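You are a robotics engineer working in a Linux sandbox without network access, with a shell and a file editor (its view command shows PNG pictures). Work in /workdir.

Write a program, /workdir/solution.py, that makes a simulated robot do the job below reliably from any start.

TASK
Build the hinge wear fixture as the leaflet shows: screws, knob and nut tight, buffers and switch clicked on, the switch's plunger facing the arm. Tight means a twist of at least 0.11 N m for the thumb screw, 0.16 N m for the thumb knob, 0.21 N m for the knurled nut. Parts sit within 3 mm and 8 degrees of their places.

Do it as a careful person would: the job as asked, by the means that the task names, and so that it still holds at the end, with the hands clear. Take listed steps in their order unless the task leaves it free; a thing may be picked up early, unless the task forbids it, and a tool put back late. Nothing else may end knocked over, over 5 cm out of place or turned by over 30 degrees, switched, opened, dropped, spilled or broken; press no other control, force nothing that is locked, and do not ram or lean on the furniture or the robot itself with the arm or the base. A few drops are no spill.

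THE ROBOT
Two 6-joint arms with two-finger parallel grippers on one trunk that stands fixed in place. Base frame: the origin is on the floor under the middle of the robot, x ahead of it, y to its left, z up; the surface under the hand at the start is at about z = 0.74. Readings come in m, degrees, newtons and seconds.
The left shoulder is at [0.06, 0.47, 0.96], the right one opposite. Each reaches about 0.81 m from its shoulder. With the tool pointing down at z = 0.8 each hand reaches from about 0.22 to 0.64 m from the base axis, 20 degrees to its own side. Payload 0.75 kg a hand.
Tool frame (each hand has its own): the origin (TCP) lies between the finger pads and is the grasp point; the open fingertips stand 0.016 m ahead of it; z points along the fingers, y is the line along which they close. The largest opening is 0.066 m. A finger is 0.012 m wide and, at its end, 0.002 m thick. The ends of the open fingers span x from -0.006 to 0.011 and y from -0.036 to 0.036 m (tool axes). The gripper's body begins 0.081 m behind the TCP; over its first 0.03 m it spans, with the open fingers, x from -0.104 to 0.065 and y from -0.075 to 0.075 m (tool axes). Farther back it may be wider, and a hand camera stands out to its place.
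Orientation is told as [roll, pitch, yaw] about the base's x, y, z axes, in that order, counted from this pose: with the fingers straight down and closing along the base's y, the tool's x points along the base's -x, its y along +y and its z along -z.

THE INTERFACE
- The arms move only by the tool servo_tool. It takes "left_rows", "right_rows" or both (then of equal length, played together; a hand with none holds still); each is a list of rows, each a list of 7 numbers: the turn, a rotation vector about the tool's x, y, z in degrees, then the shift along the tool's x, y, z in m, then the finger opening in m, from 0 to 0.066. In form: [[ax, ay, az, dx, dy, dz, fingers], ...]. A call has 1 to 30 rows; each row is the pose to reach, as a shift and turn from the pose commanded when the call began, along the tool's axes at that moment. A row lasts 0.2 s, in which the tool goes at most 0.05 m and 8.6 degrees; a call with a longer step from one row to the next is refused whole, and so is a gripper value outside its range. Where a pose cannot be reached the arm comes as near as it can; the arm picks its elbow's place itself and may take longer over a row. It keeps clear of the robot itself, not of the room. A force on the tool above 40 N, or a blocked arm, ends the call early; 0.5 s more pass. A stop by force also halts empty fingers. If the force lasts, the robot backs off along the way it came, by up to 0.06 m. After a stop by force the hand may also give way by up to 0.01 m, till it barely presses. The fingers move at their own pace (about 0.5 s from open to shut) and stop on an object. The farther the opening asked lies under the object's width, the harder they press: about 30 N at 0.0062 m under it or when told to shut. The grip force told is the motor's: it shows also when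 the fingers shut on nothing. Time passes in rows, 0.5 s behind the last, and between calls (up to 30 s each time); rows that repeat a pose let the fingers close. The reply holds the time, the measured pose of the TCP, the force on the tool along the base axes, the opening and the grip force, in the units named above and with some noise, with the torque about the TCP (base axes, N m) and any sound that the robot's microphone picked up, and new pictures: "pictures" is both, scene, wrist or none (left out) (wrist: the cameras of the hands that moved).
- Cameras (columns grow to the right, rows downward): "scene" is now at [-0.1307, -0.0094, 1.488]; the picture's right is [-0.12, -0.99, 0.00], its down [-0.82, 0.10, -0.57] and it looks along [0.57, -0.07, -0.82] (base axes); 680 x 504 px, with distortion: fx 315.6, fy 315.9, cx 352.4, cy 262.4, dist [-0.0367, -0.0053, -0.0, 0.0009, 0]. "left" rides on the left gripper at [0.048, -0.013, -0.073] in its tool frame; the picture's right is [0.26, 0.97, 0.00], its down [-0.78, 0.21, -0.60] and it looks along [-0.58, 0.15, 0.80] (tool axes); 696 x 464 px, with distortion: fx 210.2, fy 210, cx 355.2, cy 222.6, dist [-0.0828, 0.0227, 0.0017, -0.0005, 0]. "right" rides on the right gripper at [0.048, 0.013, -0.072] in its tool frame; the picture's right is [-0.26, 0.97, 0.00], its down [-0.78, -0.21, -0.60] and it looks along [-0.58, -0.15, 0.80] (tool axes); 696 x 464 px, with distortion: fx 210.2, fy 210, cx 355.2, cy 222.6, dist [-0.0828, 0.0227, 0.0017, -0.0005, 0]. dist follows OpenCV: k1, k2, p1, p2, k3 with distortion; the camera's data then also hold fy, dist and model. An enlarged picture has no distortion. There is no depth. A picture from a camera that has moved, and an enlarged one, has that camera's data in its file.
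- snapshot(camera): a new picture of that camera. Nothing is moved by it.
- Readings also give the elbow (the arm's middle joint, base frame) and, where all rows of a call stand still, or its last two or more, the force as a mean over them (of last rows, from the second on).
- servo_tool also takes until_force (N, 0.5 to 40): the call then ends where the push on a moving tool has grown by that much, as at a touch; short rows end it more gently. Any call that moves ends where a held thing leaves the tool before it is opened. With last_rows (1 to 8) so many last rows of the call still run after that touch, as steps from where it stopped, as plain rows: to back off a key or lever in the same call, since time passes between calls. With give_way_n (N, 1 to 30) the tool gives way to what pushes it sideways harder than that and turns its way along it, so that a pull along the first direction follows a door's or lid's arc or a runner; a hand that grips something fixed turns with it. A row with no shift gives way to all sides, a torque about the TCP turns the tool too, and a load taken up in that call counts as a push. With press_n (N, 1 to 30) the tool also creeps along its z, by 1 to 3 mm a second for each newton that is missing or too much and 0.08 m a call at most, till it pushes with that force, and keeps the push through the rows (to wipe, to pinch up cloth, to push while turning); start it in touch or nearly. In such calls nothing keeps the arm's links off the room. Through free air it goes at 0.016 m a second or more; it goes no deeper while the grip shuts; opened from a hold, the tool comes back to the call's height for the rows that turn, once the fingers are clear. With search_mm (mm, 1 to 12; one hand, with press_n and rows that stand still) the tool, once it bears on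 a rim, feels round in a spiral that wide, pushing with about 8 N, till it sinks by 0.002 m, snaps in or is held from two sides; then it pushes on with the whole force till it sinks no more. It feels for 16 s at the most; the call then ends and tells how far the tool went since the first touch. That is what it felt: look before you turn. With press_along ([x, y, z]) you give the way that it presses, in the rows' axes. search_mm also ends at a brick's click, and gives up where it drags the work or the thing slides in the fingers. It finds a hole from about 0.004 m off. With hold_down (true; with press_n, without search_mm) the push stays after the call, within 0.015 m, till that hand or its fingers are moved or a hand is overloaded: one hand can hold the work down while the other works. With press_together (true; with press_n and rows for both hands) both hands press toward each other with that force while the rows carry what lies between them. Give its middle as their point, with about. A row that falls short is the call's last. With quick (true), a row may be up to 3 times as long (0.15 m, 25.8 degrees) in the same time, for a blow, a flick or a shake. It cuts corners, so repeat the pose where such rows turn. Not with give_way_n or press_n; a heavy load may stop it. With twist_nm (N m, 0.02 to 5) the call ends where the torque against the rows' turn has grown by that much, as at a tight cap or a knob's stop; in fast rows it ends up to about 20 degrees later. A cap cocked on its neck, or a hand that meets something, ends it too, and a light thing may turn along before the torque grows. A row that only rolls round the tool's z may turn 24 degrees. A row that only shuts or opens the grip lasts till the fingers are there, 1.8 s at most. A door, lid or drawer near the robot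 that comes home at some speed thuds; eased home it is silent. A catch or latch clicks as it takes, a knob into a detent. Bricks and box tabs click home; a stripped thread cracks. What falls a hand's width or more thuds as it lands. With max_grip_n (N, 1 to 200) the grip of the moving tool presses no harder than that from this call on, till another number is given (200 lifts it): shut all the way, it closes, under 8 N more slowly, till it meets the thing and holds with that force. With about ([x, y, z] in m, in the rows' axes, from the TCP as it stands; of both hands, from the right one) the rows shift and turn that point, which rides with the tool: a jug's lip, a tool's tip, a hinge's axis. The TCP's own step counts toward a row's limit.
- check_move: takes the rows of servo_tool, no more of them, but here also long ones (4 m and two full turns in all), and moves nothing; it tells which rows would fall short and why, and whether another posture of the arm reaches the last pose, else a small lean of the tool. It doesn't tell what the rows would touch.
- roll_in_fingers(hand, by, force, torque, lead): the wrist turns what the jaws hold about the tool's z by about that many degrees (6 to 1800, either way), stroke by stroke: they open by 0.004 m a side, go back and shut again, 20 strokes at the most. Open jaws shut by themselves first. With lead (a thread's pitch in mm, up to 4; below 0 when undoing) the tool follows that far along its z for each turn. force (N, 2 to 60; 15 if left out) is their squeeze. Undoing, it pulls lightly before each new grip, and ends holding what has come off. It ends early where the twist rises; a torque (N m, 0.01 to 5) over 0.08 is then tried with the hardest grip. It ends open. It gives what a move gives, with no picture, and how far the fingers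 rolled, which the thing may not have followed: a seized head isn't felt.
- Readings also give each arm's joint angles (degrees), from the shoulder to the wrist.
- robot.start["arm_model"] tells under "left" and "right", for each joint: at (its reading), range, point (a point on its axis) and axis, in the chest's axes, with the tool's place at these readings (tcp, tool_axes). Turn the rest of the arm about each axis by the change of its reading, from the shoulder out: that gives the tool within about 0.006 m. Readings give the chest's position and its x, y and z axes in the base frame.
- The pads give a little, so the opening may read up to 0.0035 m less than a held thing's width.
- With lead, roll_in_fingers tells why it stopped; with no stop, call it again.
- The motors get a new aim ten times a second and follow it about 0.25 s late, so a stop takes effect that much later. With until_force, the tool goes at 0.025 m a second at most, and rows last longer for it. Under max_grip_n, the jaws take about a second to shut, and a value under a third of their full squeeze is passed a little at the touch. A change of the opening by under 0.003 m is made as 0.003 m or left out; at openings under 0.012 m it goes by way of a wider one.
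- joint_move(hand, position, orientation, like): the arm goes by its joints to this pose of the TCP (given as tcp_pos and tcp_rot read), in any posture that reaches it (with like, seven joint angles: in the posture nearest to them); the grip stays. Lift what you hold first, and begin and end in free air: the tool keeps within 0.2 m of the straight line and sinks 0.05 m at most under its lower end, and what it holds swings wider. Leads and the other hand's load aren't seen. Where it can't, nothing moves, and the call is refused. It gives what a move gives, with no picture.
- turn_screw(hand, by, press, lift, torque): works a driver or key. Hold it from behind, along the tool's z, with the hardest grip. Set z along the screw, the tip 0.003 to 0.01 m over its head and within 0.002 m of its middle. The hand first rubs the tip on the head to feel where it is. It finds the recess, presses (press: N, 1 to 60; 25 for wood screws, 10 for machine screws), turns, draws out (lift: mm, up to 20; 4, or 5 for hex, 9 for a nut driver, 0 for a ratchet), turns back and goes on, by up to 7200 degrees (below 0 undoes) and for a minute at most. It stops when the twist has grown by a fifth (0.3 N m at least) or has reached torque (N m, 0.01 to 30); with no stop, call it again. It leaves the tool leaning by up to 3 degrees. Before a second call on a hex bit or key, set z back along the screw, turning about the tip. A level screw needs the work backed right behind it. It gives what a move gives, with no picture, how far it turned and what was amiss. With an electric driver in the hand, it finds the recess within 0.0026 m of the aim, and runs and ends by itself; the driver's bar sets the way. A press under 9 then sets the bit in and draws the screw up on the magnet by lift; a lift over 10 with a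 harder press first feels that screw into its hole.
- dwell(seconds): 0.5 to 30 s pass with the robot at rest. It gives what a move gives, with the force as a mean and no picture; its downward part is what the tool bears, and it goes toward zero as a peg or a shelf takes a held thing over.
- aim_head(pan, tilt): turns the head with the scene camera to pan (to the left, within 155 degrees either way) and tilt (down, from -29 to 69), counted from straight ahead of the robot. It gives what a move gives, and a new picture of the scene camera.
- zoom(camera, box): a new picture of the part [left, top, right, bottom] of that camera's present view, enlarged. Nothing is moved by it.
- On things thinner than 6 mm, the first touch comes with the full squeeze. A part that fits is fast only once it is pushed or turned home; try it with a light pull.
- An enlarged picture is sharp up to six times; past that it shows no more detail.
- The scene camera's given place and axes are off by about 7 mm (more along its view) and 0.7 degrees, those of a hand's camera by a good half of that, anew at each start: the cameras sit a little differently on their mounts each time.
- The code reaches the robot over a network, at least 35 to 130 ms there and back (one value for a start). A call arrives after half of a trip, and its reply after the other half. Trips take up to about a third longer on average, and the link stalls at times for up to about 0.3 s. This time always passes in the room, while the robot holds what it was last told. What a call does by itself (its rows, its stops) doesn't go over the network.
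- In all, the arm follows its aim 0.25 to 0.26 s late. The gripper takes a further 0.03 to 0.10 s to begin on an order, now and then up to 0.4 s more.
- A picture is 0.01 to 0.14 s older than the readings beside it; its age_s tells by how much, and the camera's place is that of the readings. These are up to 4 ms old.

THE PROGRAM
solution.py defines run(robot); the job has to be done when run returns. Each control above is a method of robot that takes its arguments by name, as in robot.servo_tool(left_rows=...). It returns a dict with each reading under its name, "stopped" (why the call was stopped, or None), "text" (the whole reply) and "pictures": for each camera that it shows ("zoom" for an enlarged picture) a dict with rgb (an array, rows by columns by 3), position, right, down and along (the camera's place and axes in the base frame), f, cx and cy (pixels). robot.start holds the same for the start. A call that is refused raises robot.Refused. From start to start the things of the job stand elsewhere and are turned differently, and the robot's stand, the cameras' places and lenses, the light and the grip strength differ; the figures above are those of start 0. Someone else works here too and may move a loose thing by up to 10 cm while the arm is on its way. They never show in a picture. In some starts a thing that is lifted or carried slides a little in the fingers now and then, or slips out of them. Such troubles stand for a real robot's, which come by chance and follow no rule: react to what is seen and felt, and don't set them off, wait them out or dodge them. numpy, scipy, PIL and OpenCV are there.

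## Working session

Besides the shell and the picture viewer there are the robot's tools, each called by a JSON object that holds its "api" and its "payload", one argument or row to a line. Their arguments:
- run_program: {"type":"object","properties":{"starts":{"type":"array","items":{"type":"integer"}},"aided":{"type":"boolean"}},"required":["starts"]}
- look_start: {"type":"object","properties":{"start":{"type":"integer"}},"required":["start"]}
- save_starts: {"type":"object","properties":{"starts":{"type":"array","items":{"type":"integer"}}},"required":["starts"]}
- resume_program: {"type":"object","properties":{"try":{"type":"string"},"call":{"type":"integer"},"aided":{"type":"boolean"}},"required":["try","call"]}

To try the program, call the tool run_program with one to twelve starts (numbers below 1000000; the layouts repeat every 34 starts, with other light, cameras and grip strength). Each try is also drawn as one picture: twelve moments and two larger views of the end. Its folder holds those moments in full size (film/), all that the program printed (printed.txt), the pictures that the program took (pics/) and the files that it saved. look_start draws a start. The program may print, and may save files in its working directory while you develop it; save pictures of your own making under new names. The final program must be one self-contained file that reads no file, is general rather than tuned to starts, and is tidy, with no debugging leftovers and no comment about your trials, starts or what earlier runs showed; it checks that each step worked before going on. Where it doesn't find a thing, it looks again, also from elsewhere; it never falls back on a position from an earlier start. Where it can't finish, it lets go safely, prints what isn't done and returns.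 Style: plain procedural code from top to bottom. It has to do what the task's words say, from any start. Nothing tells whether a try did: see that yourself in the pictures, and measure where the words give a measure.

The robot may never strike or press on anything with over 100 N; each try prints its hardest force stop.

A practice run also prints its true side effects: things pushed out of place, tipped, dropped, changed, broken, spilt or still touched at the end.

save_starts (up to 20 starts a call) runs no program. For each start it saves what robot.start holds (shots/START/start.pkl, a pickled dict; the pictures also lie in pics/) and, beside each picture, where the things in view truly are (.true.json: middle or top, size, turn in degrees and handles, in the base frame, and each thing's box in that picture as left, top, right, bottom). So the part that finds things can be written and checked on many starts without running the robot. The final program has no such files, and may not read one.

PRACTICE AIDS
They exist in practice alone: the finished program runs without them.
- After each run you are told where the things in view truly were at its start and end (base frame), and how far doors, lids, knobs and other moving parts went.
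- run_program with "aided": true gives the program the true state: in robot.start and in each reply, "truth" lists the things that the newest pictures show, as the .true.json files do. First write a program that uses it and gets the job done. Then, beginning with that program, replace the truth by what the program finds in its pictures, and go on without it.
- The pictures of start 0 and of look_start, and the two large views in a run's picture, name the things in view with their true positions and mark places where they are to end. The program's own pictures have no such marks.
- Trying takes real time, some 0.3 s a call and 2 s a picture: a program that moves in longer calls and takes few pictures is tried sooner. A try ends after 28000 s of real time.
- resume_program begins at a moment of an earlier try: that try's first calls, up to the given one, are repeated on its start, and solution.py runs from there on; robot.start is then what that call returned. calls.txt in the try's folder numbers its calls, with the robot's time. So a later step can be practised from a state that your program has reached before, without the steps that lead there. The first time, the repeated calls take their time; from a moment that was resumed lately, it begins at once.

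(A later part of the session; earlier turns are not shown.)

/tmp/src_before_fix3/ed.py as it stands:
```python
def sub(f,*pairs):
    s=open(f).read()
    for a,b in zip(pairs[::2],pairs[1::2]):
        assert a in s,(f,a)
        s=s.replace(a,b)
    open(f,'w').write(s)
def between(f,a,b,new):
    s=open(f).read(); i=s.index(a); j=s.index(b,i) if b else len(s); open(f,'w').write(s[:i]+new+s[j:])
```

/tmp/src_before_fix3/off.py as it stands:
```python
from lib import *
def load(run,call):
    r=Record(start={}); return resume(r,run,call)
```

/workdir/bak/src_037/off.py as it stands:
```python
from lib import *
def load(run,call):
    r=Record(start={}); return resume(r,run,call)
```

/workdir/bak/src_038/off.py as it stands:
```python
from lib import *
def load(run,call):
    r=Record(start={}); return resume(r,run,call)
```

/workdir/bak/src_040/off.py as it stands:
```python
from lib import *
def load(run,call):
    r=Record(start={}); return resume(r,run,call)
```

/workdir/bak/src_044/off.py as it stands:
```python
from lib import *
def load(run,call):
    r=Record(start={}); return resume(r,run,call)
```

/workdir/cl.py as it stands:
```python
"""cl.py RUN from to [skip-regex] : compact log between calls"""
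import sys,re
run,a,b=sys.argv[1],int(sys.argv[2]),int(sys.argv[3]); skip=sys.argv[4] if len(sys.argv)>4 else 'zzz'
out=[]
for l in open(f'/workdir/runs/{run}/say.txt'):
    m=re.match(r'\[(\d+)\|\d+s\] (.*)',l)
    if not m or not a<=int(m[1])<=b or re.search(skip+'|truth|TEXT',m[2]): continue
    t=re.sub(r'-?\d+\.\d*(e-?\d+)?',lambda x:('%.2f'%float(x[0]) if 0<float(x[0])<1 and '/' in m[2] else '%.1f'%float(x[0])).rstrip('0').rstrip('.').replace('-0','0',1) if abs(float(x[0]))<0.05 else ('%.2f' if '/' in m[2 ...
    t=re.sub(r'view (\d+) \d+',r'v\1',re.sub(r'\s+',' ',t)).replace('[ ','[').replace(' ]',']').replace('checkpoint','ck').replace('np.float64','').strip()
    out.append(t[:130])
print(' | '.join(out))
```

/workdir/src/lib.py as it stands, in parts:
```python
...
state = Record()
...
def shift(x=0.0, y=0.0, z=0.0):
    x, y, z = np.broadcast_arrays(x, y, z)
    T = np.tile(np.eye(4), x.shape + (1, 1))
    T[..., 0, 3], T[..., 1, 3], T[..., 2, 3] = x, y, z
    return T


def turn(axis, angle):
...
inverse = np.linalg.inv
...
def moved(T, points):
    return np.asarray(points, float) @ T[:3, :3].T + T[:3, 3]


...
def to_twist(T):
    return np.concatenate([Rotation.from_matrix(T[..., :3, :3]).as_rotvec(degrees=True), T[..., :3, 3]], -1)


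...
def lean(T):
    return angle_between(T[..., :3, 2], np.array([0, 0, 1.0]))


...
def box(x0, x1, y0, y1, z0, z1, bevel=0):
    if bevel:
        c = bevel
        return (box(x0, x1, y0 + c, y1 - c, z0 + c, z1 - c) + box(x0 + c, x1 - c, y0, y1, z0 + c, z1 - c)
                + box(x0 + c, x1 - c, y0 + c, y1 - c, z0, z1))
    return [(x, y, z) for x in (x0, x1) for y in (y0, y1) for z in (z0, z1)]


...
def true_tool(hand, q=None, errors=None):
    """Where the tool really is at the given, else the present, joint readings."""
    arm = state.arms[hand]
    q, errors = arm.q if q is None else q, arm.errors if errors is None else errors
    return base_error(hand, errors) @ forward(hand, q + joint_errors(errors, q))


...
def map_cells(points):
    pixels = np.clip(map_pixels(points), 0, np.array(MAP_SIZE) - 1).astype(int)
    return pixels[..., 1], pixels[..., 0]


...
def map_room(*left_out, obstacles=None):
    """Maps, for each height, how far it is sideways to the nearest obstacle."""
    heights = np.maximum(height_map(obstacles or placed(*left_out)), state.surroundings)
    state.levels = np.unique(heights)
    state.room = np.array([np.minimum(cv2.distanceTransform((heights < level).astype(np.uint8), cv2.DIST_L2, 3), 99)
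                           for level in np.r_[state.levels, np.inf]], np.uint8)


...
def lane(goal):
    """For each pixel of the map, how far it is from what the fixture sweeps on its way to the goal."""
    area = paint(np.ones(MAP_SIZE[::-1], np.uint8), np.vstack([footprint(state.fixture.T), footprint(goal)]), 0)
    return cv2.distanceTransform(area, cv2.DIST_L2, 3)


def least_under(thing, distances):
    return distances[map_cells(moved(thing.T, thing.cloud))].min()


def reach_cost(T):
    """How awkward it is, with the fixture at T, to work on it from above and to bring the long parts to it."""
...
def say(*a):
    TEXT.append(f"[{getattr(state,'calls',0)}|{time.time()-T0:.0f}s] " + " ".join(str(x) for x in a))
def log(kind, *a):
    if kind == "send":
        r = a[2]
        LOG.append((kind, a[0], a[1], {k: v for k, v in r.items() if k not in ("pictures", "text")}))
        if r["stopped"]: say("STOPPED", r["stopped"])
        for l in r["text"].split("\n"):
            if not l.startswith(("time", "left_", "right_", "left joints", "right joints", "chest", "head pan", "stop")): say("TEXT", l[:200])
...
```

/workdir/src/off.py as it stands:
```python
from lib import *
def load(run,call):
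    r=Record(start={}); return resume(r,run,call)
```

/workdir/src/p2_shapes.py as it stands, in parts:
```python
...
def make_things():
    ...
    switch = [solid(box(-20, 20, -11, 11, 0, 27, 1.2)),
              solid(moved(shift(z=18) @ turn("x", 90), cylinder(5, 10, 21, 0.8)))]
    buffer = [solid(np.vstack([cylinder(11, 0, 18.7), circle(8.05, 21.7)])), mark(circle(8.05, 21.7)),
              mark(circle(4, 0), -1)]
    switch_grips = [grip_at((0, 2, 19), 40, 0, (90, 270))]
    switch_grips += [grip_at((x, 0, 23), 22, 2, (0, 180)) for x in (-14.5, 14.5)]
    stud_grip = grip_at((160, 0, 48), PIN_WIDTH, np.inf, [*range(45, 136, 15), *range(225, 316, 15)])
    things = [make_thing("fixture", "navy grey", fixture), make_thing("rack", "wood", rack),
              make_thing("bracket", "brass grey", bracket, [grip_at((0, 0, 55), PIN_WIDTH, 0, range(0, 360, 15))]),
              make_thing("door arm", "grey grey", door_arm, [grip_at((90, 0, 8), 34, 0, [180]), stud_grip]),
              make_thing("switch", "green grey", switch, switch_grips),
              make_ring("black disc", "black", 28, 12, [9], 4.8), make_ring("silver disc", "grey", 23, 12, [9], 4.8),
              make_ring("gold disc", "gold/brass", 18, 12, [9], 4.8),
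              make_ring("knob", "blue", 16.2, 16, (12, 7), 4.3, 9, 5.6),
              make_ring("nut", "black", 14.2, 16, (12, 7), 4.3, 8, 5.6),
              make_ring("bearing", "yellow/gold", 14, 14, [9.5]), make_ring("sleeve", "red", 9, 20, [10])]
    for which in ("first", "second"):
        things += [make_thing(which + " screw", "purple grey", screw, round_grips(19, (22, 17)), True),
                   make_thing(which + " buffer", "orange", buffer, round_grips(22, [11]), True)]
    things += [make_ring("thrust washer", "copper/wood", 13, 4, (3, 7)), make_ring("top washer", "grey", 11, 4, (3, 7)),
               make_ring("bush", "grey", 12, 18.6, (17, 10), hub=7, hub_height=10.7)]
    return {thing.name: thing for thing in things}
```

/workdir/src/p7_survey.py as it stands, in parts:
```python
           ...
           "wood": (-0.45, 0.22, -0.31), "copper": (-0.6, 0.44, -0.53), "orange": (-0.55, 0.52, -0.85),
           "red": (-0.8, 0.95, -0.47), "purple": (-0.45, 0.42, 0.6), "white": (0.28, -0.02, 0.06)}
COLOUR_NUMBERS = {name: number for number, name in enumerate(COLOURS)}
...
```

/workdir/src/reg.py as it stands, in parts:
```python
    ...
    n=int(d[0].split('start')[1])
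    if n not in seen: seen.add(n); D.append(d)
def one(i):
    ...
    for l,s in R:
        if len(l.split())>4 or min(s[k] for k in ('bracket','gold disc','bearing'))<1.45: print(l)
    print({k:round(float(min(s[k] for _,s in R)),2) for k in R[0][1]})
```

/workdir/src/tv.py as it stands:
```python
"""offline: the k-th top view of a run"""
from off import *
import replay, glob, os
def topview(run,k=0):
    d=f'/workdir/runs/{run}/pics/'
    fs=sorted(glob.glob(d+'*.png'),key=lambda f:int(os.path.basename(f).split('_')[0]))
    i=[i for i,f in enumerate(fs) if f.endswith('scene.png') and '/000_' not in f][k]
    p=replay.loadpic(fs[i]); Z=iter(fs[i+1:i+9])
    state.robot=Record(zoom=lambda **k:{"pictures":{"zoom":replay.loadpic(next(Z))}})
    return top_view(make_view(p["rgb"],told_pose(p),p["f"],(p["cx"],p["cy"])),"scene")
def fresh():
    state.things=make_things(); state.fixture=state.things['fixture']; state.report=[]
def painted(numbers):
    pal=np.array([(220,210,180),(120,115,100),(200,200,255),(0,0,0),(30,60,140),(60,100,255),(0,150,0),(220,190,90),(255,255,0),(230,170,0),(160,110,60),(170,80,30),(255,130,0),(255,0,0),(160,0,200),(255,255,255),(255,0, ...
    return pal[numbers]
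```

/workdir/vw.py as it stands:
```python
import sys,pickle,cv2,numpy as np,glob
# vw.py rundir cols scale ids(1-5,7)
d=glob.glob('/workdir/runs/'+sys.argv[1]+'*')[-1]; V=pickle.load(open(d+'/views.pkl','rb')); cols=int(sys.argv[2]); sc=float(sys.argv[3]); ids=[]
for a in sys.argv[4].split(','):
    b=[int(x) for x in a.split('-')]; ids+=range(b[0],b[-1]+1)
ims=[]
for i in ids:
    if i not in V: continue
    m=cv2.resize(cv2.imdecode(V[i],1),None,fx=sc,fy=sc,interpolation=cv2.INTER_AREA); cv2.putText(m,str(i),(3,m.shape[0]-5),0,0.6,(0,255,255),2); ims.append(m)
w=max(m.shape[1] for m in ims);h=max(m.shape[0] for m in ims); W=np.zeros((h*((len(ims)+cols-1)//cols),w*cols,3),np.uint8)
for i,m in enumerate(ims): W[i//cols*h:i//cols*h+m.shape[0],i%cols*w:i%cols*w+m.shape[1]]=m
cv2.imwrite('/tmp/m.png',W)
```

View /tmp/m.png

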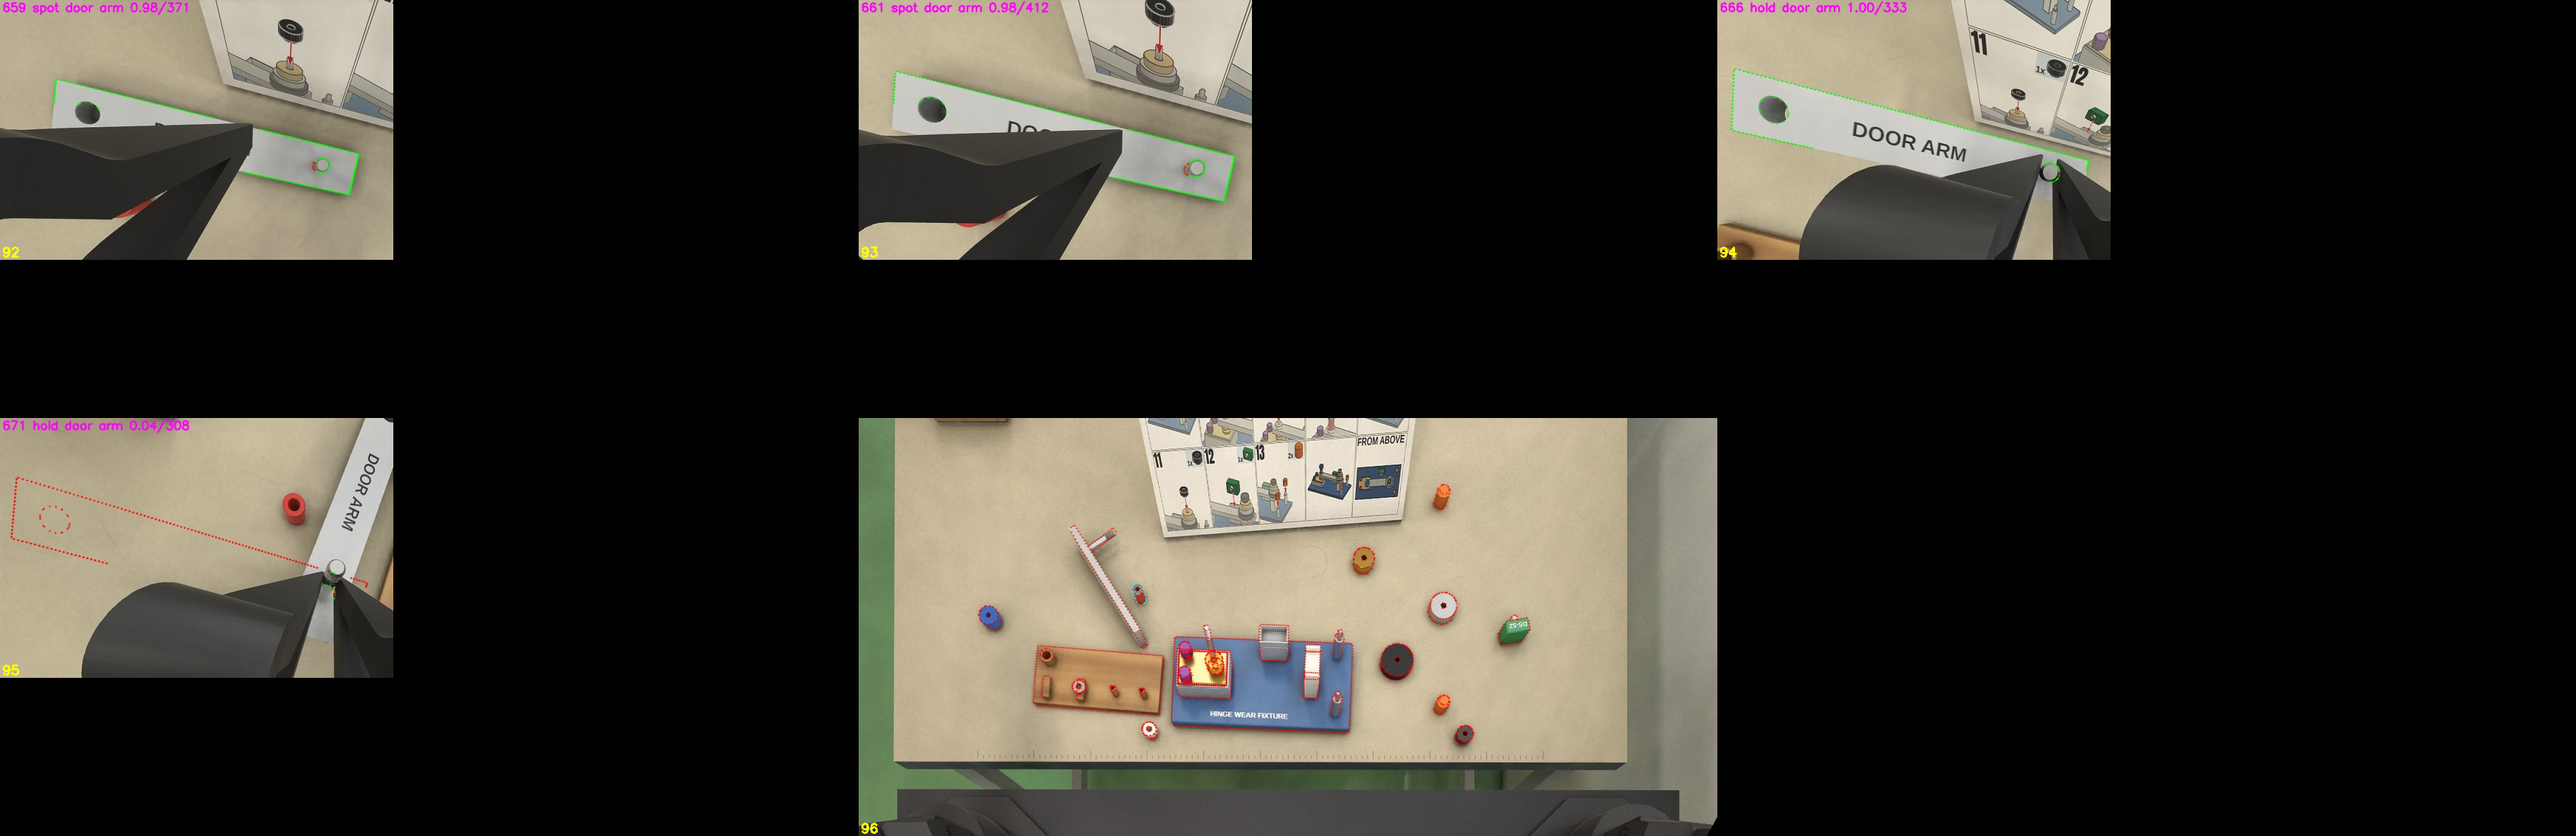

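```bash
cd /workdir/src; cat p4_arm.py | sed -n '95,243p'; cat dbg*.py 2>/dev/null | head -120; ls
```

```text
def joints_for(hand, T):
    """The joint readings at which the tool really is at the poses T."""
    errors = state.arms[hand].errors
    q = backward(hand, inverse(base_error(hand, errors)) @ T)
    return q - joint_errors(errors, q - errors[6:12])


def droop(q):
    """How far the joints come to rest beyond their command, friction aside."""
    return np.array([0, 0.15, 0.115, 0.7, 0.6, 0]) * weight_torques(q)


def friction(q):
    """How far the joints trail their command by friction."""
    return np.array([0.08, 0.3, 0.15, 0.14, 0.16, 0.17]) + np.array([0, 0.07, 0.075, 0, 0, 0]) * abs(weight_torques(q))


def bend(hand, q, force):
    """How far the joints' commands have to lie beyond their place for the tool to push with the force."""
    return JOINT_GIVE * (np.degrees(force) / 1000 @ jacobian(hand, q)[3:])


def send(commands, openings=None, **options):
    """Plays lists of joint commands, one row each, for one or both hands. Only a twist may stop them."""
    for first in range(0, len(next(iter(commands.values()))), 30):
        rows = {}
        for hand, path in commands.items():
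            arm, path = state.arms[hand], np.array(path[first:first + 30])
            steps = to_twist(inverse(forward(hand, arm.command)) @ forward(hand, path)) / [1, 1, 1, 1000, 1000, 1000]
            gaps = openings[first:first + 30] if openings else [arm.opening] * len(path)
            rows[hand + "_rows"] = [step + [gap / 1000] for step, gap in zip(steps.tolist(), gaps)]
        reply = take_readings(state.robot.servo_tool(**rows, **options))
        for hand, path in commands.items():
            state.arms[hand].command = path[first:first + 30][-1]
            state.arms[hand].opening = rows[hand + "_rows"][-1][6] * 1000
        log("send", {h: (state.arms[h].command, state.arms[h].q) for h in commands}, options, reply) #D
        if reply["stopped"] or "out of reach" in reply["text"]:
            for hand in commands:
                anchor(hand)
            if reply["stopped"] and "torque grew" not in reply["stopped"]:
                raise (Trouble if "left the tool" in reply["stopped"] else Blocked)(reply["stopped"])
            break
    return reply


def spaced(hand, commands, speed):
    """Rows from the present command through the given ones, at that share of the top speed."""
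    rows, last = [], state.arms[hand].command
    for q in commands:
        line = np.linspace(last, q, 9)
        T = forward(hand, line)
        steps = to_twist(inverse(T[:-1]) @ T[1:])
        size = 8 * max(length(steps[:, :3], axis=1).max() / 8.2, length(steps[:, 3:], axis=1).max() / 47)
        when_stretched = np.interp(min(last[2], q[2]), (42, 60), (0.3, 0.8))
        rows += list(np.linspace(last, q, int(size / min(speed, when_stretched)) + 2)[1:])
        last = q
    return rows


def aimed(start, goals):
    """Joint commands that bring the joints from start through the goals in spite of droop and friction."""
    goals = np.array(goals)
    ways = np.clip(np.diff(np.vstack([start, goals]), axis=0) / 0.12, -1, 1)
    return goals - droop(goals) + ways * friction(goals)


def travel(hand, goals, speed=0.8):
    """Moves through joint readings."""
    rows = spaced(hand, aimed(state.arms[hand].q, goals), speed)
    send({hand: rows + rows[-1:]})


def relax(hand):
    """Stops pushing."""
    travel(hand, [state.arms[hand].q], 0.3)


def anchor(hand):
    """Commands the present pose anew, so that the command is known again."""
    arm = state.arms[hand]
    arm.command = arm.q - droop(arm.q)
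    T = forward(hand, arm.command)
    angles = Rotation.from_matrix((T @ TOOL_DOWN)[:3, :3]).as_euler("xyz", degrees=True)
    take_readings(state.robot.joint_move(hand=hand, position=((T[:3, 3] + [0, 0, TABLE_HEIGHT]) / 1000).tolist(),
                                         orientation=angles.tolist(), like=list(state.reply[hand + "_joint angles"])))


def set_opening(hand, opening):
    arm = state.arms[hand]
    arm.opening = min(opening, FULL_OPENING)
    send({hand: [arm.command] * 3})


def parking(hand):
    return backward(hand, shift(300, 500 if hand == "left" else -500, 310) @ TOOL_DOWN)


# -------------------------------------------------------------------------------- hand cameras

def camera_pose(hand, q=None, errors=None):
    arm = state.arms[hand]
    errors = arm.errors if errors is None else errors
    return true_tool(hand, q, errors) @ from_twist(errors[18:]) @ arm.mount


def zoomed(camera, bounds, T=None):
    picture = state.robot.zoom(camera=camera, box=[float(x) for x in bounds])["pictures"]["zoom"]
    log("zoom", camera, picture) #D
    return make_view(picture["rgb"], told_pose(picture) if T is None else T, picture["f"],
                     (picture["cx"], picture["cy"]))


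def hand_view(hand, points, border):
    """An enlarged picture from the hand's camera around the points, with the fingers marked as in the way."""
    arm = state.arms[hand]
    lens, size = arm.lens, np.array(arm.lens.rgb.shape[1::-1])
    lens.T = camera_pose(hand)
    pixels = project(lens, points)
    low, high = np.clip(pixels.min(0) - border, 0, size), np.clip(pixels.max(0) + border, 0, size)
    half = size / 2 * np.clip(np.max((high - low) / size), 1 / 5, 1)
    middle = np.clip((low + high) / 2, half, size - half)
    view = zoomed(hand, np.r_[middle - half, middle + half], lens.T)
    view.blockers.append((finger_shape(arm.gap) + finger_roots(arm.gap), true_tool(hand), 1.5))
    return view


def finger_roots(opening):
    g = opening / 2
    return [solid(np.array(box(-16, 18, g + 3, g + 21, -25, -25) + box(-27, 27, g, g + 30, -81, -48)) * [1, side, 1])
            for side in (1, -1)]


def start_up(robot):
    state.robot, state.arms, state.things, state.clicked = robot, {}, make_things(), False
    state.fixture, state.scene_error = state.things["fixture"], np.eye(4)
    state.chance, state.setbacks, state.room = np.random.default_rng(0), 0, None
    for hand in HANDS:
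        q, picture = read_joints(hand, robot.start), robot.start["pictures"][hand]
        state.arms[hand] = Record(errors=np.zeros(24), opening=FULL_OPENING, held=None,
                                  mount=inverse(forward(hand, q)) @ told_pose(picture),
                                  lens=make_view(picture["rgb"], None, picture["f"], (picture["cx"], picture["cy"])))
    take_readings(robot.start)
    for hand in HANDS:
        anchor(hand)
        travel(hand, [parking(hand)])


build.py
debug.py
dry.py
e1.py
e2.py
e3.py
e4.py
ed.py
fix2.py
fix3.py
fix4.py
fix5.py
fix6.py
fx.py
j1.py
j2.py
lay.py
lib.py
off.py
p1_geom.py
p2_shapes.py
p3_fit.py
p4_arm.py
p5_calib.py
p6_plan.py
p7_survey.py
p8_handle.py
p9_job.py
reg.py
replay.py
sv0.py
sv1.py
sv2.py
sv3.py
svc.py
t.py
t2.py
tv.py
x0.py
x1.py
x10.py
x11.py
x12.py
x13.py
x14.py
x2.py
x3.py
x4.py
x5.py
x6.py
x7.py
x8.py
x9.py
```

```bash
cd /workdir/src; cat debug.py; cat build.py; cat /tmp/bash_jobs.1000/0088256c203e/stdout
```

```text
import pickle, time, sys
from PIL import Image
np.set_printoptions(precision=2, suppress=True, linewidth=220)
LOG = []
TEXT = []
VIEWS = {}
T0 = time.time()
state.shown = 0
def say(*a):
    TEXT.append(f"[{getattr(state,'calls',0)}|{time.time()-T0:.0f}s] " + " ".join(str(x) for x in a))
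def log(kind, *a):
    if kind == "send":
        r = a[2]
        LOG.append((kind, a[0], a[1], {k: v for k, v in r.items() if k not in ("pictures", "text")}))
        if r["stopped"]: say("STOPPED", r["stopped"])
        for l in r["text"].split("\n"):
            if not l.startswith(("time", "left_", "right_", "left joints", "right joints", "chest", "head pan", "stop")): say("TEXT", l[:200])
def drawn(view, *founds):
    im = view.rgb.copy()
    for found in founds:
        if found is not None and found.count:
            for u, w in zip(project(view, found.edges.points), found.weights):
                cv2.circle(im, tuple(int(a) for a in u * 16), 14, (0, 255, 0) if w > 0.5 else (255, 0, 0), -1, cv2.LINE_AA, 4)
    return im
def show(name, view, *founds):
    im = drawn(view, *founds)
    text = f"{getattr(state,'calls',0)} {name} " + " ".join(f"{f.support:.2f}/{f.count}" for f in founds if f is not None)
    cv2.putText(im, text, (4, 20), 0, 0.7, (255, 0, 255), 2)
    state.shown += 1
    VIEWS[state.shown] = cv2.imencode(".jpg", im[..., ::-1], [1, 85])[1]
    say("view", state.shown, text)
    LOG.append(("view", name, state.calls, view.T, view.f, view.centre, [f and f.T for f in founds], {h: (a.q, a.gap) for h, a in state.arms.items()}))
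class Counted:
    def __init__(self, robot):
        self.robot, self.start, self.Refused = robot, robot.start, robot.Refused
        state.calls = getattr(state, "calls", 0)
    def __getattr__(self, name):
        def call(**k):
            r = getattr(self.robot, name)(**k)
            state.calls += 1
            if "truth" in r and r["truth"]: state.truth = r["truth"]
            return r
        return call
def checkpoint(name):
    keep = {k: v for k, v in vars(state).items() if k not in ("robot", "reply", "raw", "room", "report", "truth")}
    keep["surroundings"] = cv2.imencode(".png", np.uint16(state.surroundings))[1]; keep["spare"] = cv2.imencode(".png", np.uint8(np.minimum(state.spare, 99)))[1]
    keep["arms"] = {h: Record(**{**vars(a), "lens": Record(rgb=np.zeros(a.lens.rgb.shape[:2] + (0,)), f=a.lens.f, centre=a.lens.centre, T=a.lens.T)}) for h, a in state.arms.items()}
    pickle.dump(keep, open(f"ck_{state.calls}.pkl", "wb"))
    say("checkpoint", name, state.calls)
    if name.startswith("mounted") and getattr(state, "truth", None): say("truth", [(t["name"][:12], [round(1000 * z - 740) for z in t["foot_top_z"]], round(1000 * t["centre"][2] - 740), t["tilt"]) for t in state.truth if t["foot_top_z"][0] > 0.77])
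    dump()
def restore(robot, path):
    vars(state).update(pickle.load(open(path, "rb")))
    state.robot = robot; state.setbacks = 0; state.chance = getattr(state, "chance", np.random.default_rng(0))
    state.surroundings = np.float32(cv2.imdecode(state.surroundings, -1)); state.spare = np.float32(cv2.imdecode(state.spare, -1))
    if "left_tcp_pos" in robot.start: take_readings(robot.start)
def dump():
    pickle.dump(VIEWS, open("views.pkl", "wb"))
    pickle.dump(LOG, open("log.pkl", "wb")); open("say.txt", "w").write("\n".join(TEXT) + "\n")
def truth_pose(name, k=0):
    t = [t for t in state.truth if t["name"] == name][k]
    return shift(t["centre"][0] * 1000, t["centre"][1] * 1000, t["foot_top_z"][0] * 1000 - 740) @ turn("z", t["yaw"])


NAMES = {"hinge fixture": "fixture", "pin bracket": "bracket", "thrust bearing": "bearing", "flanged bush": "bush", "spacer sleeve": "sleeve",
         "black load disc": "black disc", "silver load disc": "silver disc", "gold load disc": "gold disc", "thumb knob": "knob", "knurled nut": "nut", "count switch": "switch"}
def truth_things(truth):
    out = {}
    for t in truth:
        name = NAMES.get(t["name"], t["name"])
        if name == "thumb screw": name = "second screw" if "first screw" in out else "first screw"
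        if name not in state.things: continue
        th = state.things[name]
        T = shift(t["centre"][0] * 1000, t["centre"][1] * 1000, t["centre"][2] * 1000 - 740) @ turn("z", t["yaw"]) @ turn("y", t["tilt"]) @ shift(*-th.middle)
        if t["tilt"] == 0: T[2, 3] = t["foot_top_z"][0] * 1000 - 740
        out[name] = T
    return out
def scene_look(name, point, half=120):
    p = state.robot.snapshot(camera="scene")["pictures"]["scene"] if not hasattr(state, "scene") else None
    if p: state.scene = make_view(p["rgb"], told_pose(p), p["f"], (p["cx"], p["cy"]))
    c = project(state.scene, np.array(point, float)); r = half * pixels_per_mm(state.scene, point)
    show(name, zoomed("scene", [c[0] - r, c[1] - r * .74, c[0] + r, c[1] + r * .74]))
def tell(r):
    say("  ->", r["stopped"], "|", " / ".join(l for l in r["text"].split("\n") if not any(k in l for k in ("_tcp", "angles", "elbow", "chest", "head pan")) and not l.startswith(state.quiet))[:700])
    return r
state.quiet = "right"
def resume(robot, run, call):
    import glob
    restore(robot, glob.glob(f"/workdir/runs/{run}{'' if '_' in run else '_*'}/ck_{call}.pkl")[0]); state.shown = 0
    fresh = make_things()
    for n, t in state.things.items():
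        for k, v in vars(fresh[n]).items():
            if k not in ("T", "base", "guesses", "fast"): setattr(t, k, v)
    return state.things
def show_table(v):
    im = v.rgb.copy()
    for t in placed():
        M = inverse(v.T) @ t.T
        for u in project(v, moved(t.T, outline(t.shape, inverse(M)[:3, 3], 3 / v.f)[0])): cv2.circle(im, tuple(int(a) for a in u * 16), 10, (255, 0, 0) if t.name != 'sleeve' else (0, 255, 255), -1, cv2.LINE_AA, 4)
    state.shown += 1
    VIEWS[state.shown] = cv2.imencode(".jpg", im[..., ::-1], [1, 88])[1]
    R = dict(state.report)
    say("view", state.shown, "table; missing", [t.name for t in state.things.values() if t.T is None], "weak", [(t.name, R[t.name][0, 0].round(2)) for t in placed() if not t.base and t.name in R and len(R[t.name]) and R[t.name][0, 0] < 1.3], "odd", [(t.name, round(float(lean(t.T))), round(float(t.T[2, 3]))) for t in placed() if not t.base and (abs(lean(t.T) - 90 * (not t.stands)) > 5)])
import sys, glob, re, os
os.chdir('/workdir/src')
final = len(sys.argv) > 1 and sys.argv[1] == 'final'
files = sorted(glob.glob('p[0-9]*.py'))
text = ''.join(open(f).read() for f in files)
if final:
    text = ''.join(re.sub(r'#F ', '', l) for l in text.splitlines(True) if not l.rstrip().endswith('#D'))
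    open('/workdir/solution.py', 'w').write(text.rstrip() + '\n')
else:
    text += '\n\n' + open('debug.py').read()
    open('/workdir/src/lib.py', 'w').write(text)
    if len(sys.argv) > 1:
        text = text.replace('def run(robot):', 'def whole(robot):') + open(sys.argv[1]).read() + '''

def run(robot):
    try:
        experiment(Counted(robot))
    except Exception:
        import traceback; say(traceback.format_exc()); print(traceback.format_exc()[-600:])
    finally:
        say("end"); dump()
'''
        open('/workdir/solution.py', 'w').write(text)
2
```

```bash
cd /workdir/src; cat > t.py <<'EOF'
from off import *
import pickle
th=load('044_start20',655)
L=pickle.load(open('/workdir/runs/044_start20/log.pkl','rb'))
D=th['door arm']; print('start',to_twist(D.T).round(), 'hole',D.T[:3,3].round(),'stud',moved(D.T,[160,0,0]).round())
idx=[i for i,l in enumerate(L) if l[0]=='view' and l[1]=='hold door arm']
v=L[idx[0]]; q0=v[7]['left'][0]; grip=inverse(true_tool('left',q0))@v[6][0]
arm=state.arms['left']; arm.held=D; arm.grip=grip; arm.gap=7; arm.opening=0; arm.q=q0
map_room(D)
for l in L[idx[0]:idx[1]+8]:
    if l[0]=='send':
        c,q=l[1]['left']; T=true_tool('left',q)@grip
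        print('q',q.round(),'hole',T[:3,3].round(),'stud',moved(T,[160,0,0]).round(),'lean',lean(T).round(),l[3]['left_force'],l[3]['left_wrist_torque'],l[3]['left_finger_gap'],l[3]['time'])
    else: print(l[:3])
EOF
python t.py
```

```text
start [  0.   0. -86. 616. 295.   0.] hole [616. 295.   0.] stud [627. 135.   0.]
('view', 'hold door arm', 666)
q [-28.  22.  70.   6.  64.  73.] hole [432. 236. 170.] stud [569. 195. 242.] lean 39.0 [15.0, -8.0, -0.2] [0.1, -0.08, 0.03] 0.0072 1254.4
q [-18.  -2.  95. -13.  62.   5.] hole [438. 131. 319.] stud [502. 276. 296.] lean 58.0 [-7.8, 3.2, -5.3] [0.25, 0.05, -0.06] 0.0072 1260.9
q [ -5.  34.  90. -35.  59. -79.] hole [684. 323.  37.] stud [524. 323.  40.] lean 1.0 [1.3, 0.2, 2.9] [0.03, 0.12, -0.11] 0.0072 1266.9
('view', 'hold door arm', 671)
q [ -5.  30.  89. -34.  64. -82.] hole [682. 322.  71.] stud [522. 322.  74.] lean 1.0 [2.1, -0.9, -8.5] [-0.06, -0.24, 0.14] 0.0072 1269.8
q [-11.   4.  91. -23.  62. -44.] hole [616. 197. 355.] stud [534. 307. 272.] lean 42.0 [-3.8, 0.2, -1.8] [0.08, -0.18, 0.06] 0.0 1274.1
q [-11.   4.  91. -23.  62. -44.] hole [616. 197. 355.] stud [534. 307. 273.] lean 43.0 [1.9, -0.8, 1.6] [0.1, 0.17, -0.06] 0.0 1275.9
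q [-11.   4.  91. -23.  62. -44.] hole [616. 197. 355.] stud [534. 307. 273.] lean 43.0 [0.9, -0.9, 0.2] [0.06, 0.11, -0.09] 0.0099 1277.2
q [-11.   4.  85. -22.  68. -47.] hole [617. 196. 390.] stud [535. 306. 307.] lean 42.0 [-1.2, 0.1, -5.1] [-0.12, -0.2, 0.03] 0.0099 1279.1
q [  7. -22. 114.  -0.  88.   7.] hole [316. 339. 257.] stud [325. 498. 259.] lean 31.0 [7.2, 0.7, 2.2] [-0.08, -0.22, 0.03] 0.0099 1282.2
```

```bash
cat /tmp/bash_jobs.1000/0088256c203e/stdout /tmp/bash_jobs.1000/0088256c203e/stderr; cd /workdir/runs; grep -H -A12 "route door arm.*grip \[160" 0{37,38,39,40,41,42,43,44}*/say.txt | grep -E "route door|hold gap|SETBACK" | sed -e 's/say.txt.//' -e 's/  */ /g' | cut -c1-170; echo; grep -H "odd \[.*\(door arm\|bracket\)" 0{3[5-9],4?}*/say.txt | sed -e 's/say.txt.//' | awk -F'[' '{k=$1} k!=last{print} {last=k}' | cut -c1-170
```

```text
2
036_start9 1.77 1.81 1.82 bush off 417 [492. 276.   9.] lean 0
037_start15  -   1.79 1.43 bracket MISSING
038_start3 1.79 1.72 1.34 
040_start37 1.79 1.46 1.33 
040_start43 1.79  -   1.94 gold disc MISSING
040_start49 1.45 1.79 1.42 
044_start21  -   1.08 1.32 bracket MISSING
044_start27 1.78 1.82 1.43 
{'fixture': 1.84, 'rack': 1.67, 'bracket': 0.0, 'door arm': 1.68, 'switch': 1.86, 'black disc': 1.82, 'silver disc': 1.6, 'gold disc': 0.0, 'knob': 1.65, 'nut': 1.68, 'bearing': 1.32, 'sleeve': 1.62, 'first screw': 1.53, 'first buffer': 1.32, 'second screw': 1.33, 'second buffer': 1.17, 'thrust washer': 2.16, 'top washer': 1.92, 'bush': 1.14}

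real	10m29.734s
user	20m36.528s
sys	0m6.173s
040_start53/[77|473s] route door arm right [ 585. -380. 0.] tilt 10.0 10.0 grip [160. 0. 48.] costs [2.06 0.06 9.12]
040_start53/[88|505s] hold gap 7.4 turn [-0.11 -0.77 0.35] shift [ 1.18 0.79 -1.2 ]
040_start53/[91|514s] hold gap 7.4 turn [ 0.57 -0.08 0.19] shift [ 0.49 -0.18 -1.48]
044_start20/[655|1697s] route door arm left [685. 320. 0.] tilt 30.0 30.0 grip [160. 0. 48.] costs [2.81 0.56 6.66]
044_start20/[666|1713s] hold gap 7.2 turn [-1.27 0.52 -0.33] shift [0.12 0.85 1.55]
044_start20/[671|1732s] SETBACK the door arm sits badly in the fingers

038_start9/[630|1602s] view 93 table; missing [] weak [] odd [('door arm', 27, 15)]
044_start20/[688|1786s] view 96 table; missing [] weak [] odd [('door arm', 86, 19)]
```

```bash
cd /workdir/src; cat > e4.py <<'EOF'
from ed import *
sub('p7_survey.py','''"red": (-0.8, 0.95, -0.47), "purple": (-0.45, 0.42, 0.6), "white": (0.28, -0.02, 0.06)}''',
'''"red": (-0.8, 0.95, -0.47), "purple": (-0.45, 0.42, 0.6), "white": (0.28, -0.02, 0.06),
           "glare": (0.1, -0.06, -0.16)}''')
sub('p2_shapes.py','"brass grey"','"brass/glare grey"','"gold/brass"','"gold/brass/glare"','"yellow/gold"','"yellow/gold/glare"')
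sub('reg.py',"    if n not in seen: seen.add(n); D.append(d)","    if n not in seen and (len(sys.argv)<2 or str(n) in sys.argv[1:]): seen.add(n); D.append(d)",
"if len(l.split())>4 or min","if len(sys.argv)>1 or len(l.split())>4 or min","'NP',4","'NP',2")
sub('tv.py',"(255,255,255),(255,0,255)]","(255,255,255),(0,255,255),(255,0,255)]")
EOF
python e4.py; python build.py x12.py; time OMP_NUM_THREADS=1 OPENBLAS_NUM_THREADS=1 python reg.py 5 9 15 3 37 43 49 21 27 28 45 14 34 51 0 12
```

```text
036_start0 1.73 1.85 1.95 
036_start12 1.75 1.79 1.96 
036_start5 1.81 1.82 1.91 
036_start9 1.79 1.84 1.81 bush off 417 [492. 276.   9.] lean 0
037_start14 1.79 1.87 1.96 
037_start15  -   1.79 1.42 bracket MISSING
038_start3 1.80 1.72 1.34 
039_start45 1.78 1.75 1.46 
040_start34 1.77 1.84 1.93 
040_start37 1.79 1.70 1.83 
040_start43 1.80 1.81 1.93 gold disc new [ 436. -443.    6.]
040_start49 1.82 1.79 1.41 
040_start51 1.81 1.83 1.94 
044_start21 1.72 1.75 1.33 bracket new [386.   1.  43.]; gold disc off 524 [ 484. -520.    6.] lean 0
044_start27 1.78 1.82 1.42 
044_start28 1.75 1.82 1.94 
{'fixture': 1.85, 'rack': 1.67, 'bracket': 0.0, 'door arm': 1.68, 'switch': 1.92, 'black disc': 1.82, 'silver disc': 1.6, 'gold disc': 1.7, 'knob': 1.73, 'nut': 1.68, 'bearing': 1.33, 'sleeve': 1.63, 'first screw': 1.54, 'first buffer': 1.32, 'second screw': 1.38, 'second buffer': 1.17, 'thrust washer': 2.21, 'top washer': 2.0, 'bush': 1.39}
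real	3m20.098s
user	6m24.813s
sys	0m2.295s
```

```bash
cd /workdir; python cl.py 044_start23 0 200 'settle|down|stroke|   at' | fold -w 200 | head -30; echo; python cl.py 044_start23 940 990 'settle|down' | fold -w 200; grep -n "table;" runs/044_start23/say.txt | head -5
```

```text
v1 fingers 0.67/496 | v2 fingers 0.66/476 | v3 calibration 0.91/675 | v4 calibration 0.98/503 | v5 calibration 0.96/463 | v6 calibration 0.95/580 | v7 calibration 0.96/518 | v8 calibration 0.97/474 | 
v9 calibration 0.95/494 | v10 calibration 0.97/581 | v11 calibration 0.96/468 | v12 calibration 0.96/611 | v13 calibration 0.93/610 | v14 calibration 0.94/470 | v15 calibration 0.94/656 | v16 calibrat
ion 0.95/652 | v17 calibration 0.91/550 | v18 calibration 0.92/557 | v19 calibration 0.92/590 | v20 calibration 0.93/488 | v21 calibration 0.93/521 | v22 calibration 0.94/509 | scene 1.0 [0.6 0.1 -0.2
 3.5 8.3 0.3] | view 23 table; missing [] weak [] odd [] | ck prepared 71 | goal [0 0 -89.9 504.6 150.9 0] 105.0 now [0 0 -89.9 504.6 150.9 0] 105.0 | route bracket left final tilt 20.0 20.0 grip [0 0
 55.0] costs [0.2 0.2 0] | v24 spot bracket 0.95/440 | spot [1.0 1.1 0.2] [0 0 -0.1] at [632.9 277.3 42.7] 0 | v25 spot bracket 0.93/503 | spot [0.2 -0.3 -0.1] [0 0 0.1] at [633.1 277.0 42.6] 0 | v26 
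hold bracket 0.96/430 | hold gap 7.3 turn [-0.3 -0.1 -0.3] shift [-0.1 -0.1 -0.1] | ck fetched bracket 81 | lookout 50 14 from vertical 35.0 cost 8.1 | v27 hold bracket 0.94/429 | hold gap 7.3 turn [0
.2 -0.3 0.3] shift [0.2 0 0.1] | v28 seat fixture 1.00/143 | fixture [0 0.3 0.7] [0 0 0.1] | v29 seat fixture 1.00/204 | base [0.1 -0.4 -0.4] strain 0.7 | ck on bracket 97 | v30 seat fixture 0.94/356 
| fixture [-0.2 0.2 -0.1] [-0.1 0 -0.1] | v31 check bracket 0.98/474 | check bracket [0.3 -0.9 -0.2 0 0.1 0.5] | ck put bracket 102 | ck mounted bracket 102 | route first screw left final tilt 30.0 60
.0 grip [0 0 22.0] costs [0.6 2.5 0] | v32 spot first screw 0.95/139 | spot [1.4 0.8 0.1] [0.1 0 -1.4] at [550.3 469.1 10.1] 90.0 | v33 spot first screw 0.88/186 | spot [0.1 0.2 0.2] [0.1 -0.1 0] at [
550.5 469.3 10.2] 90.0 | v34 hold first screw 0.88/145 | hold gap 17.4 turn [0 -0.5 -0.2] shift [-0.1 0.1 -0.3] | ck fetched first screw 114 | lookout 0 14 from vertical 68.0 cost 7.6 | v35 hold first
 screw 0.91/143 | hold gap 17.4 turn [0 0 0.1] shift [0 0 -0.1] | v36 seat fixture 0.95/216 | fixture [0.5 0.3 -0.1] [0.2 0 -0.1] | v37 seat bracket 0.96/403 | base [0.1 0.4 0] strain 0.6 | ck on firs
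t screw 133 | v38 seat fixture 0.93/242 | fixture [-0.6 0.3 -0.2] [0 0 0.1] | v39 check first screw 0.95/271 | check first screw [0.1 0 0.4 0.2 -0.4 5.5] | ck put first screw 138 | tighten left -135 -
40 | v40 spot first screw 0.66/210 | spot [-1.1 -0.8 0.3] [-0.1 0 0] at [523.2 274.2 52.8] 0

slipped? 0.8 0.8 | v120 hold black disc 0.84/639 | hold gap 54.1 turn [-0.2 0.7 -0.6] shift [0.2 0.3 -0.3] | ck fetched black disc 941 | lookout 0 40 from vertical 48.0 cost 1.6 | slipped? 0.8 0.8 | v
121 hold black disc 0.84/640 | hold gap 54.1 turn [-0.5 0.1 -0.6] shift [0.1 0 -0.1] | v122 seat fixture 0.95/135 | fixture [-0.3 -0.1 -0.5] [0 0.1 0] | v123 seat door arm 0.83/470 | base [-0.3 1.6 1.
4] strain 2.5 | ck on black disc 962 | v124 seat fixture 0.90/151 | fixture [-0.1 -0.1 -0.3] [0 0.1 0] | v125 check black disc 0.96/420 | check black disc [0.4 0 -0.2 -0.8 0.8 -2.0] | ck put black dis
c 967 | ck mounted black disc 967 | SETBACK there is no way to take the silver disc to its place | ck setback 967 | view 126 table; missing [] weak [] odd [] | goal [0 0 -89.2 502.8 151.6 0] 105.0 now
 [0 0 -89.2 502.8 151.6 0] 105.0 | SETBACK there is no way to take the silver disc to its place | ck setback 982
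24:[71|467s] view 23 table; missing [] weak [] odd []
323:[626|1326s] view 63 table; missing [] weak [] odd []
615:[982|2208s] view 126 table; missing [] weak [] odd []
619:[991|2235s] view 127 table; missing [] weak [] odd []
623:[1000|2261s] view 128 table; missing [] weak [] odd []
```

```bash
cd /workdir; python vw.py 044_start23 1 0.8 23,126; cd src; cat > t.py <<'EOF'
from off import *
th=load('044_start23',71)
F=state.fixture
square = turn("z", -90)
print('     ',*['%5d'%y for y in range(-200,201,20)])
for x in range(380,521,20):
    print(x,' ',*['%5.1f'%reach_cost(shift(x,y)@square) for y in range(-200,201,20)])
print(th['rack'].T[:3,3], [ (x,[int(least_under(th['rack'],lane(shift(x,y)@square))) for y in (100,120,140,160)]) for x in (400,420,440,460,480)])
print([(x,int(state.spare[map_cells(moved(shift(x,140)@square, box(-150, 150, -70, 70, 0, 0)))].min())) for x in (380,400,420,440)])
import glob,re
for f in sorted(glob.glob('/workdir/runs/04[04]_*/say.txt')+glob.glob('/workdir/runs/03[6-9]_*/say.txt')):
    g=[l for l in open(f) if ' goal ' in l]
    if g:
        n=lambda l:[float(a) for a in re.findall(r'-?\d+\.\d*',l.split('goal')[1])]
        a,b=n(g[0]),n(g[-1]); print(f.split('/')[3],'start %4.0f %4.0f %4.0f c%4.0f'%(a[9],a[10],a[11],a[13]),'end %4.0f %4.0f %4.0f c%4.1f'%(b[9],b[10],b[11],b[13]),end=' || ')
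EOF
python t.py | fold -w 192
```

```text
       -200  -180  -160  -140  -120  -100   -80   -60   -40   -20     0    20    40    60    80   100   120   140   160   180   200
380     6.0   6.0   6.0   6.0   6.0   6.0   6.0   6.0   0.3   0.0   0.0   0.0   0.0   0.5   6.0   6.0   6.0   6.0   6.0   6.0   6.0
400     6.0   6.0   6.0   6.0   6.6   6.0   6.2   6.0   1.6   0.0   0.0   0.0   0.2   6.0   6.3   6.0   6.0   6.0   6.0   6.0   6.0
420     6.0   6.0   6.0   6.6 105.0   6.4 105.0   6.7   6.0   0.7   0.0   0.1   6.0   6.1 105.0   6.8   6.0   6.0   6.0   6.0   6.0
440     6.0   6.0   6.4 105.0 105.6 106.1 105.3 105.0   6.4   6.0   0.4   1.5   6.0   7.3 105.0 105.0   6.5   6.0   6.0   6.0   6.0
460     6.0   6.4 105.0 105.6 204.9 204.4 204.0 105.2 105.0   6.4   7.4   6.2   7.0 105.0 105.0 105.0 105.0   6.4   6.0   6.0   6.0
480     6.5 105.0 105.4 204.9 303.0 303.0 204.3 204.0 105.4 106.5  12.4  13.0 105.1 105.0 105.0 105.0 105.0 105.0   6.4   6.0   6.0
500   105.0 105.4 205.0 303.0 303.0 303.0 303.0 204.5 210.0 111.6 112.2 111.5 111.0 105.1 105.0 105.0 105.0 105.0 105.0   6.6   6.0
520   105.6 205.5 303.0 303.0 303.0 303.0 303.5 309.0 210.5 309.0 211.0 210.1 111.9 111.0 105.2 105.0 105.0 105.0 105.0 105.0   7.0
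[397.75 596.14   0.  ] [(400, [93, 93, 92, 81]), (420, [93, 93, 93, 81]), (440, [93, 93, 93, 81]), (460, [93, 93, 93, 81]), (480, [93, 93, 93, 82])]
[(380, 39), (400, 58), (420, 77), (440, 96)]
036_start0 start  -90  510    3 c 204 end  -93  442    1 c 0.0 || 036_start1 start  -86  624   81 c 304 end  -92  401   48 c 0.7 || 036_start12 start   80  580   69 c 402 end   95  407   65 c 
1.1 || 036_start17 start  -90  504   44 c 105 end  -92  399   34 c 0.2 || 036_start4 start   90  561   73 c 396 end   94  406   72 c 1.2 || 036_start5 start  -90  504   -5 c 204 end  -92  442 
  -8 c 0.0 || 036_start6 start  -90  556   -6 c 402 end  -93  442   -9 c 0.0 || 036_start9 start  -90  505  -54 c 200 end  -92  416  -53 c 0.2 || 037_start10 start  -91  555  -17 c 304 end  -9
3  453  -21 c 0.0 || 037_start11 start  -91  559   -8 c 304 end  -93  454  -11 c 0.1 || 037_start12 start   79  580   69 c 402 end   94  405   64 c 0.8 || 037_start14 start   91  509   72 c 30
3 end   94  407   79 c 0.6 || 037_start15 start  -90  449  -53 c  99 end  -92  424  -51 c 0.2 || 037_start17 start  -90  504   44 c 105 end  -93  402   35 c 0.2 || 037_start4 start   90  561  
 73 c 396 end   94  406   71 c 1.0 || 037_start6 start  -90  556   -6 c 402 end  -93  444  -11 c 0.0 || 038_start12 start   80  580   69 c 408 end   90  401   28 c 0.5 || 038_start15 start  -9
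0  449  -53 c 105 end  -93  403  -36 c 0.0 || 038_start16 start  -90  508   48 c 106 end  -92  403   32 c 0.0 || 038_start19 start  103  572   27 c 408 end   93  446   28 c 0.1 || 038_start3 s
tart  -90  506  -53 c 204 end  -92  405  -37 c 1.2 || 038_start4 start   90  561   72 c 402 end   94  407   72 c 1.3 || 038_start8 start   93  624   52 c 408 end   93  404   26 c 0.5 || 038_st
art9 start  -90  505  -54 c 200 end  -91  406  -46 c 6.0 || 039_start15 start  -90  449  -53 c 105 end  -92  404  -38 c 1.0 || 039_start35 start  -86  625   80 c 310 end  -92  403   47 c 0.8 |
| 039_start36 start  -96  596   42 c 408 end  -91  406   32 c 0.2 || 039_start39 start  -90  506   -6 c 210 end  -92  434   -3 c 0.1 || 039_start40 start  -90  556   -6 c 408 end  -92  423   -
3 c 0.1 || 039_start41 start  102  571   49 c 408 end   93  415   49 c 0.2 || 039_start44 start  -91  556  -18 c 310 end  -92  423  -15 c 0.1 || 039_start45 start  -91  559   -8 c 310 end  -92
  422   -9 c 0.0 || 039_start47 start  -90  609  -49 c 408 end  -92  454  -26 c 1.0 || 039_start48 start   91  508   73 c 303 end   93  405   80 c 0.5 || 039_start52 start  -79  563   50 c 210
 end  -92  420   48 c 0.0 || 039_start9 start  -90  505  -54 c 200 end  -91  405  -44 c 0.0 || 040_start34 start  -90  509    2 c 210 end  -92  423    1 c 0.0 || 040_start35 start  -86  625   
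81 c 310 end  -92  403   45 c 0.7 || 040_start37 start  -90  505  -54 c 200 end  -92  405  -37 c 0.9 || 040_start38 start   90  561   73 c 402 end   92  404   64 c 0.2 || 040_start42 start   9
3  625   54 c 408 end   92  402   24 c 0.0 || 040_start43 start  -90  505  -54 c 200 end  -92  405  -45 c 6.0 || 040_start46 start   79  581   72 c 408 end   90  404   35 c 6.0 || 040_start49 
start  -90  448  -53 c 105 end  -91  405  -38 c 1.2 || 040_start50 start  -90  509   46 c 106 end  -92  400   37 c 0.1 || 040_start51 start  -91  503   45 c 106 end  -92  402   34 c 0.2 || 040
_start53 start  103  574   28 c 408 end   94  415   18 c 0.1 || 040_start75 start  102  570   48 c 408 end   92  404   24 c 0.3 || 044_start20 start  -90  507   50 c 106 end  -92  402   46 c 0
.5 || 044_start21 start -102  581  -50 c 408 end  -94  417  -47 c 0.1 || 044_start22 start  -90  507   51 c 111 end  -92  401   44 c 0.3 || 044_start23 start  -90  505  151 c 105 end  -89  503
  152 c105.0 || 044_start24 start  -90  508  146 c 105 end  -91  402  108 c 0.0 || 044_start25 start -106  546  141 c 105 end  -97  454  127 c 6.4 || 044_start26 start -103  561   90 c 309 end
  -93  403   47 c 0.4 || 044_start27 start   93  555    8 c 408 end   93  424    2 c 0.1 || 044_start28 start  -89  510   58 c 106 end  -92  403   50 c 0.9 || 044_start29 start  -90  590  152 
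c 211 end  -90  407  109 c 6.0 || 044_start30 start  -90  503   45 c 111 end  -93  401   35 c 0.1 || 044_start31 start   88  574  120 c 403 end   92  402   73 c 1.2 || 
```

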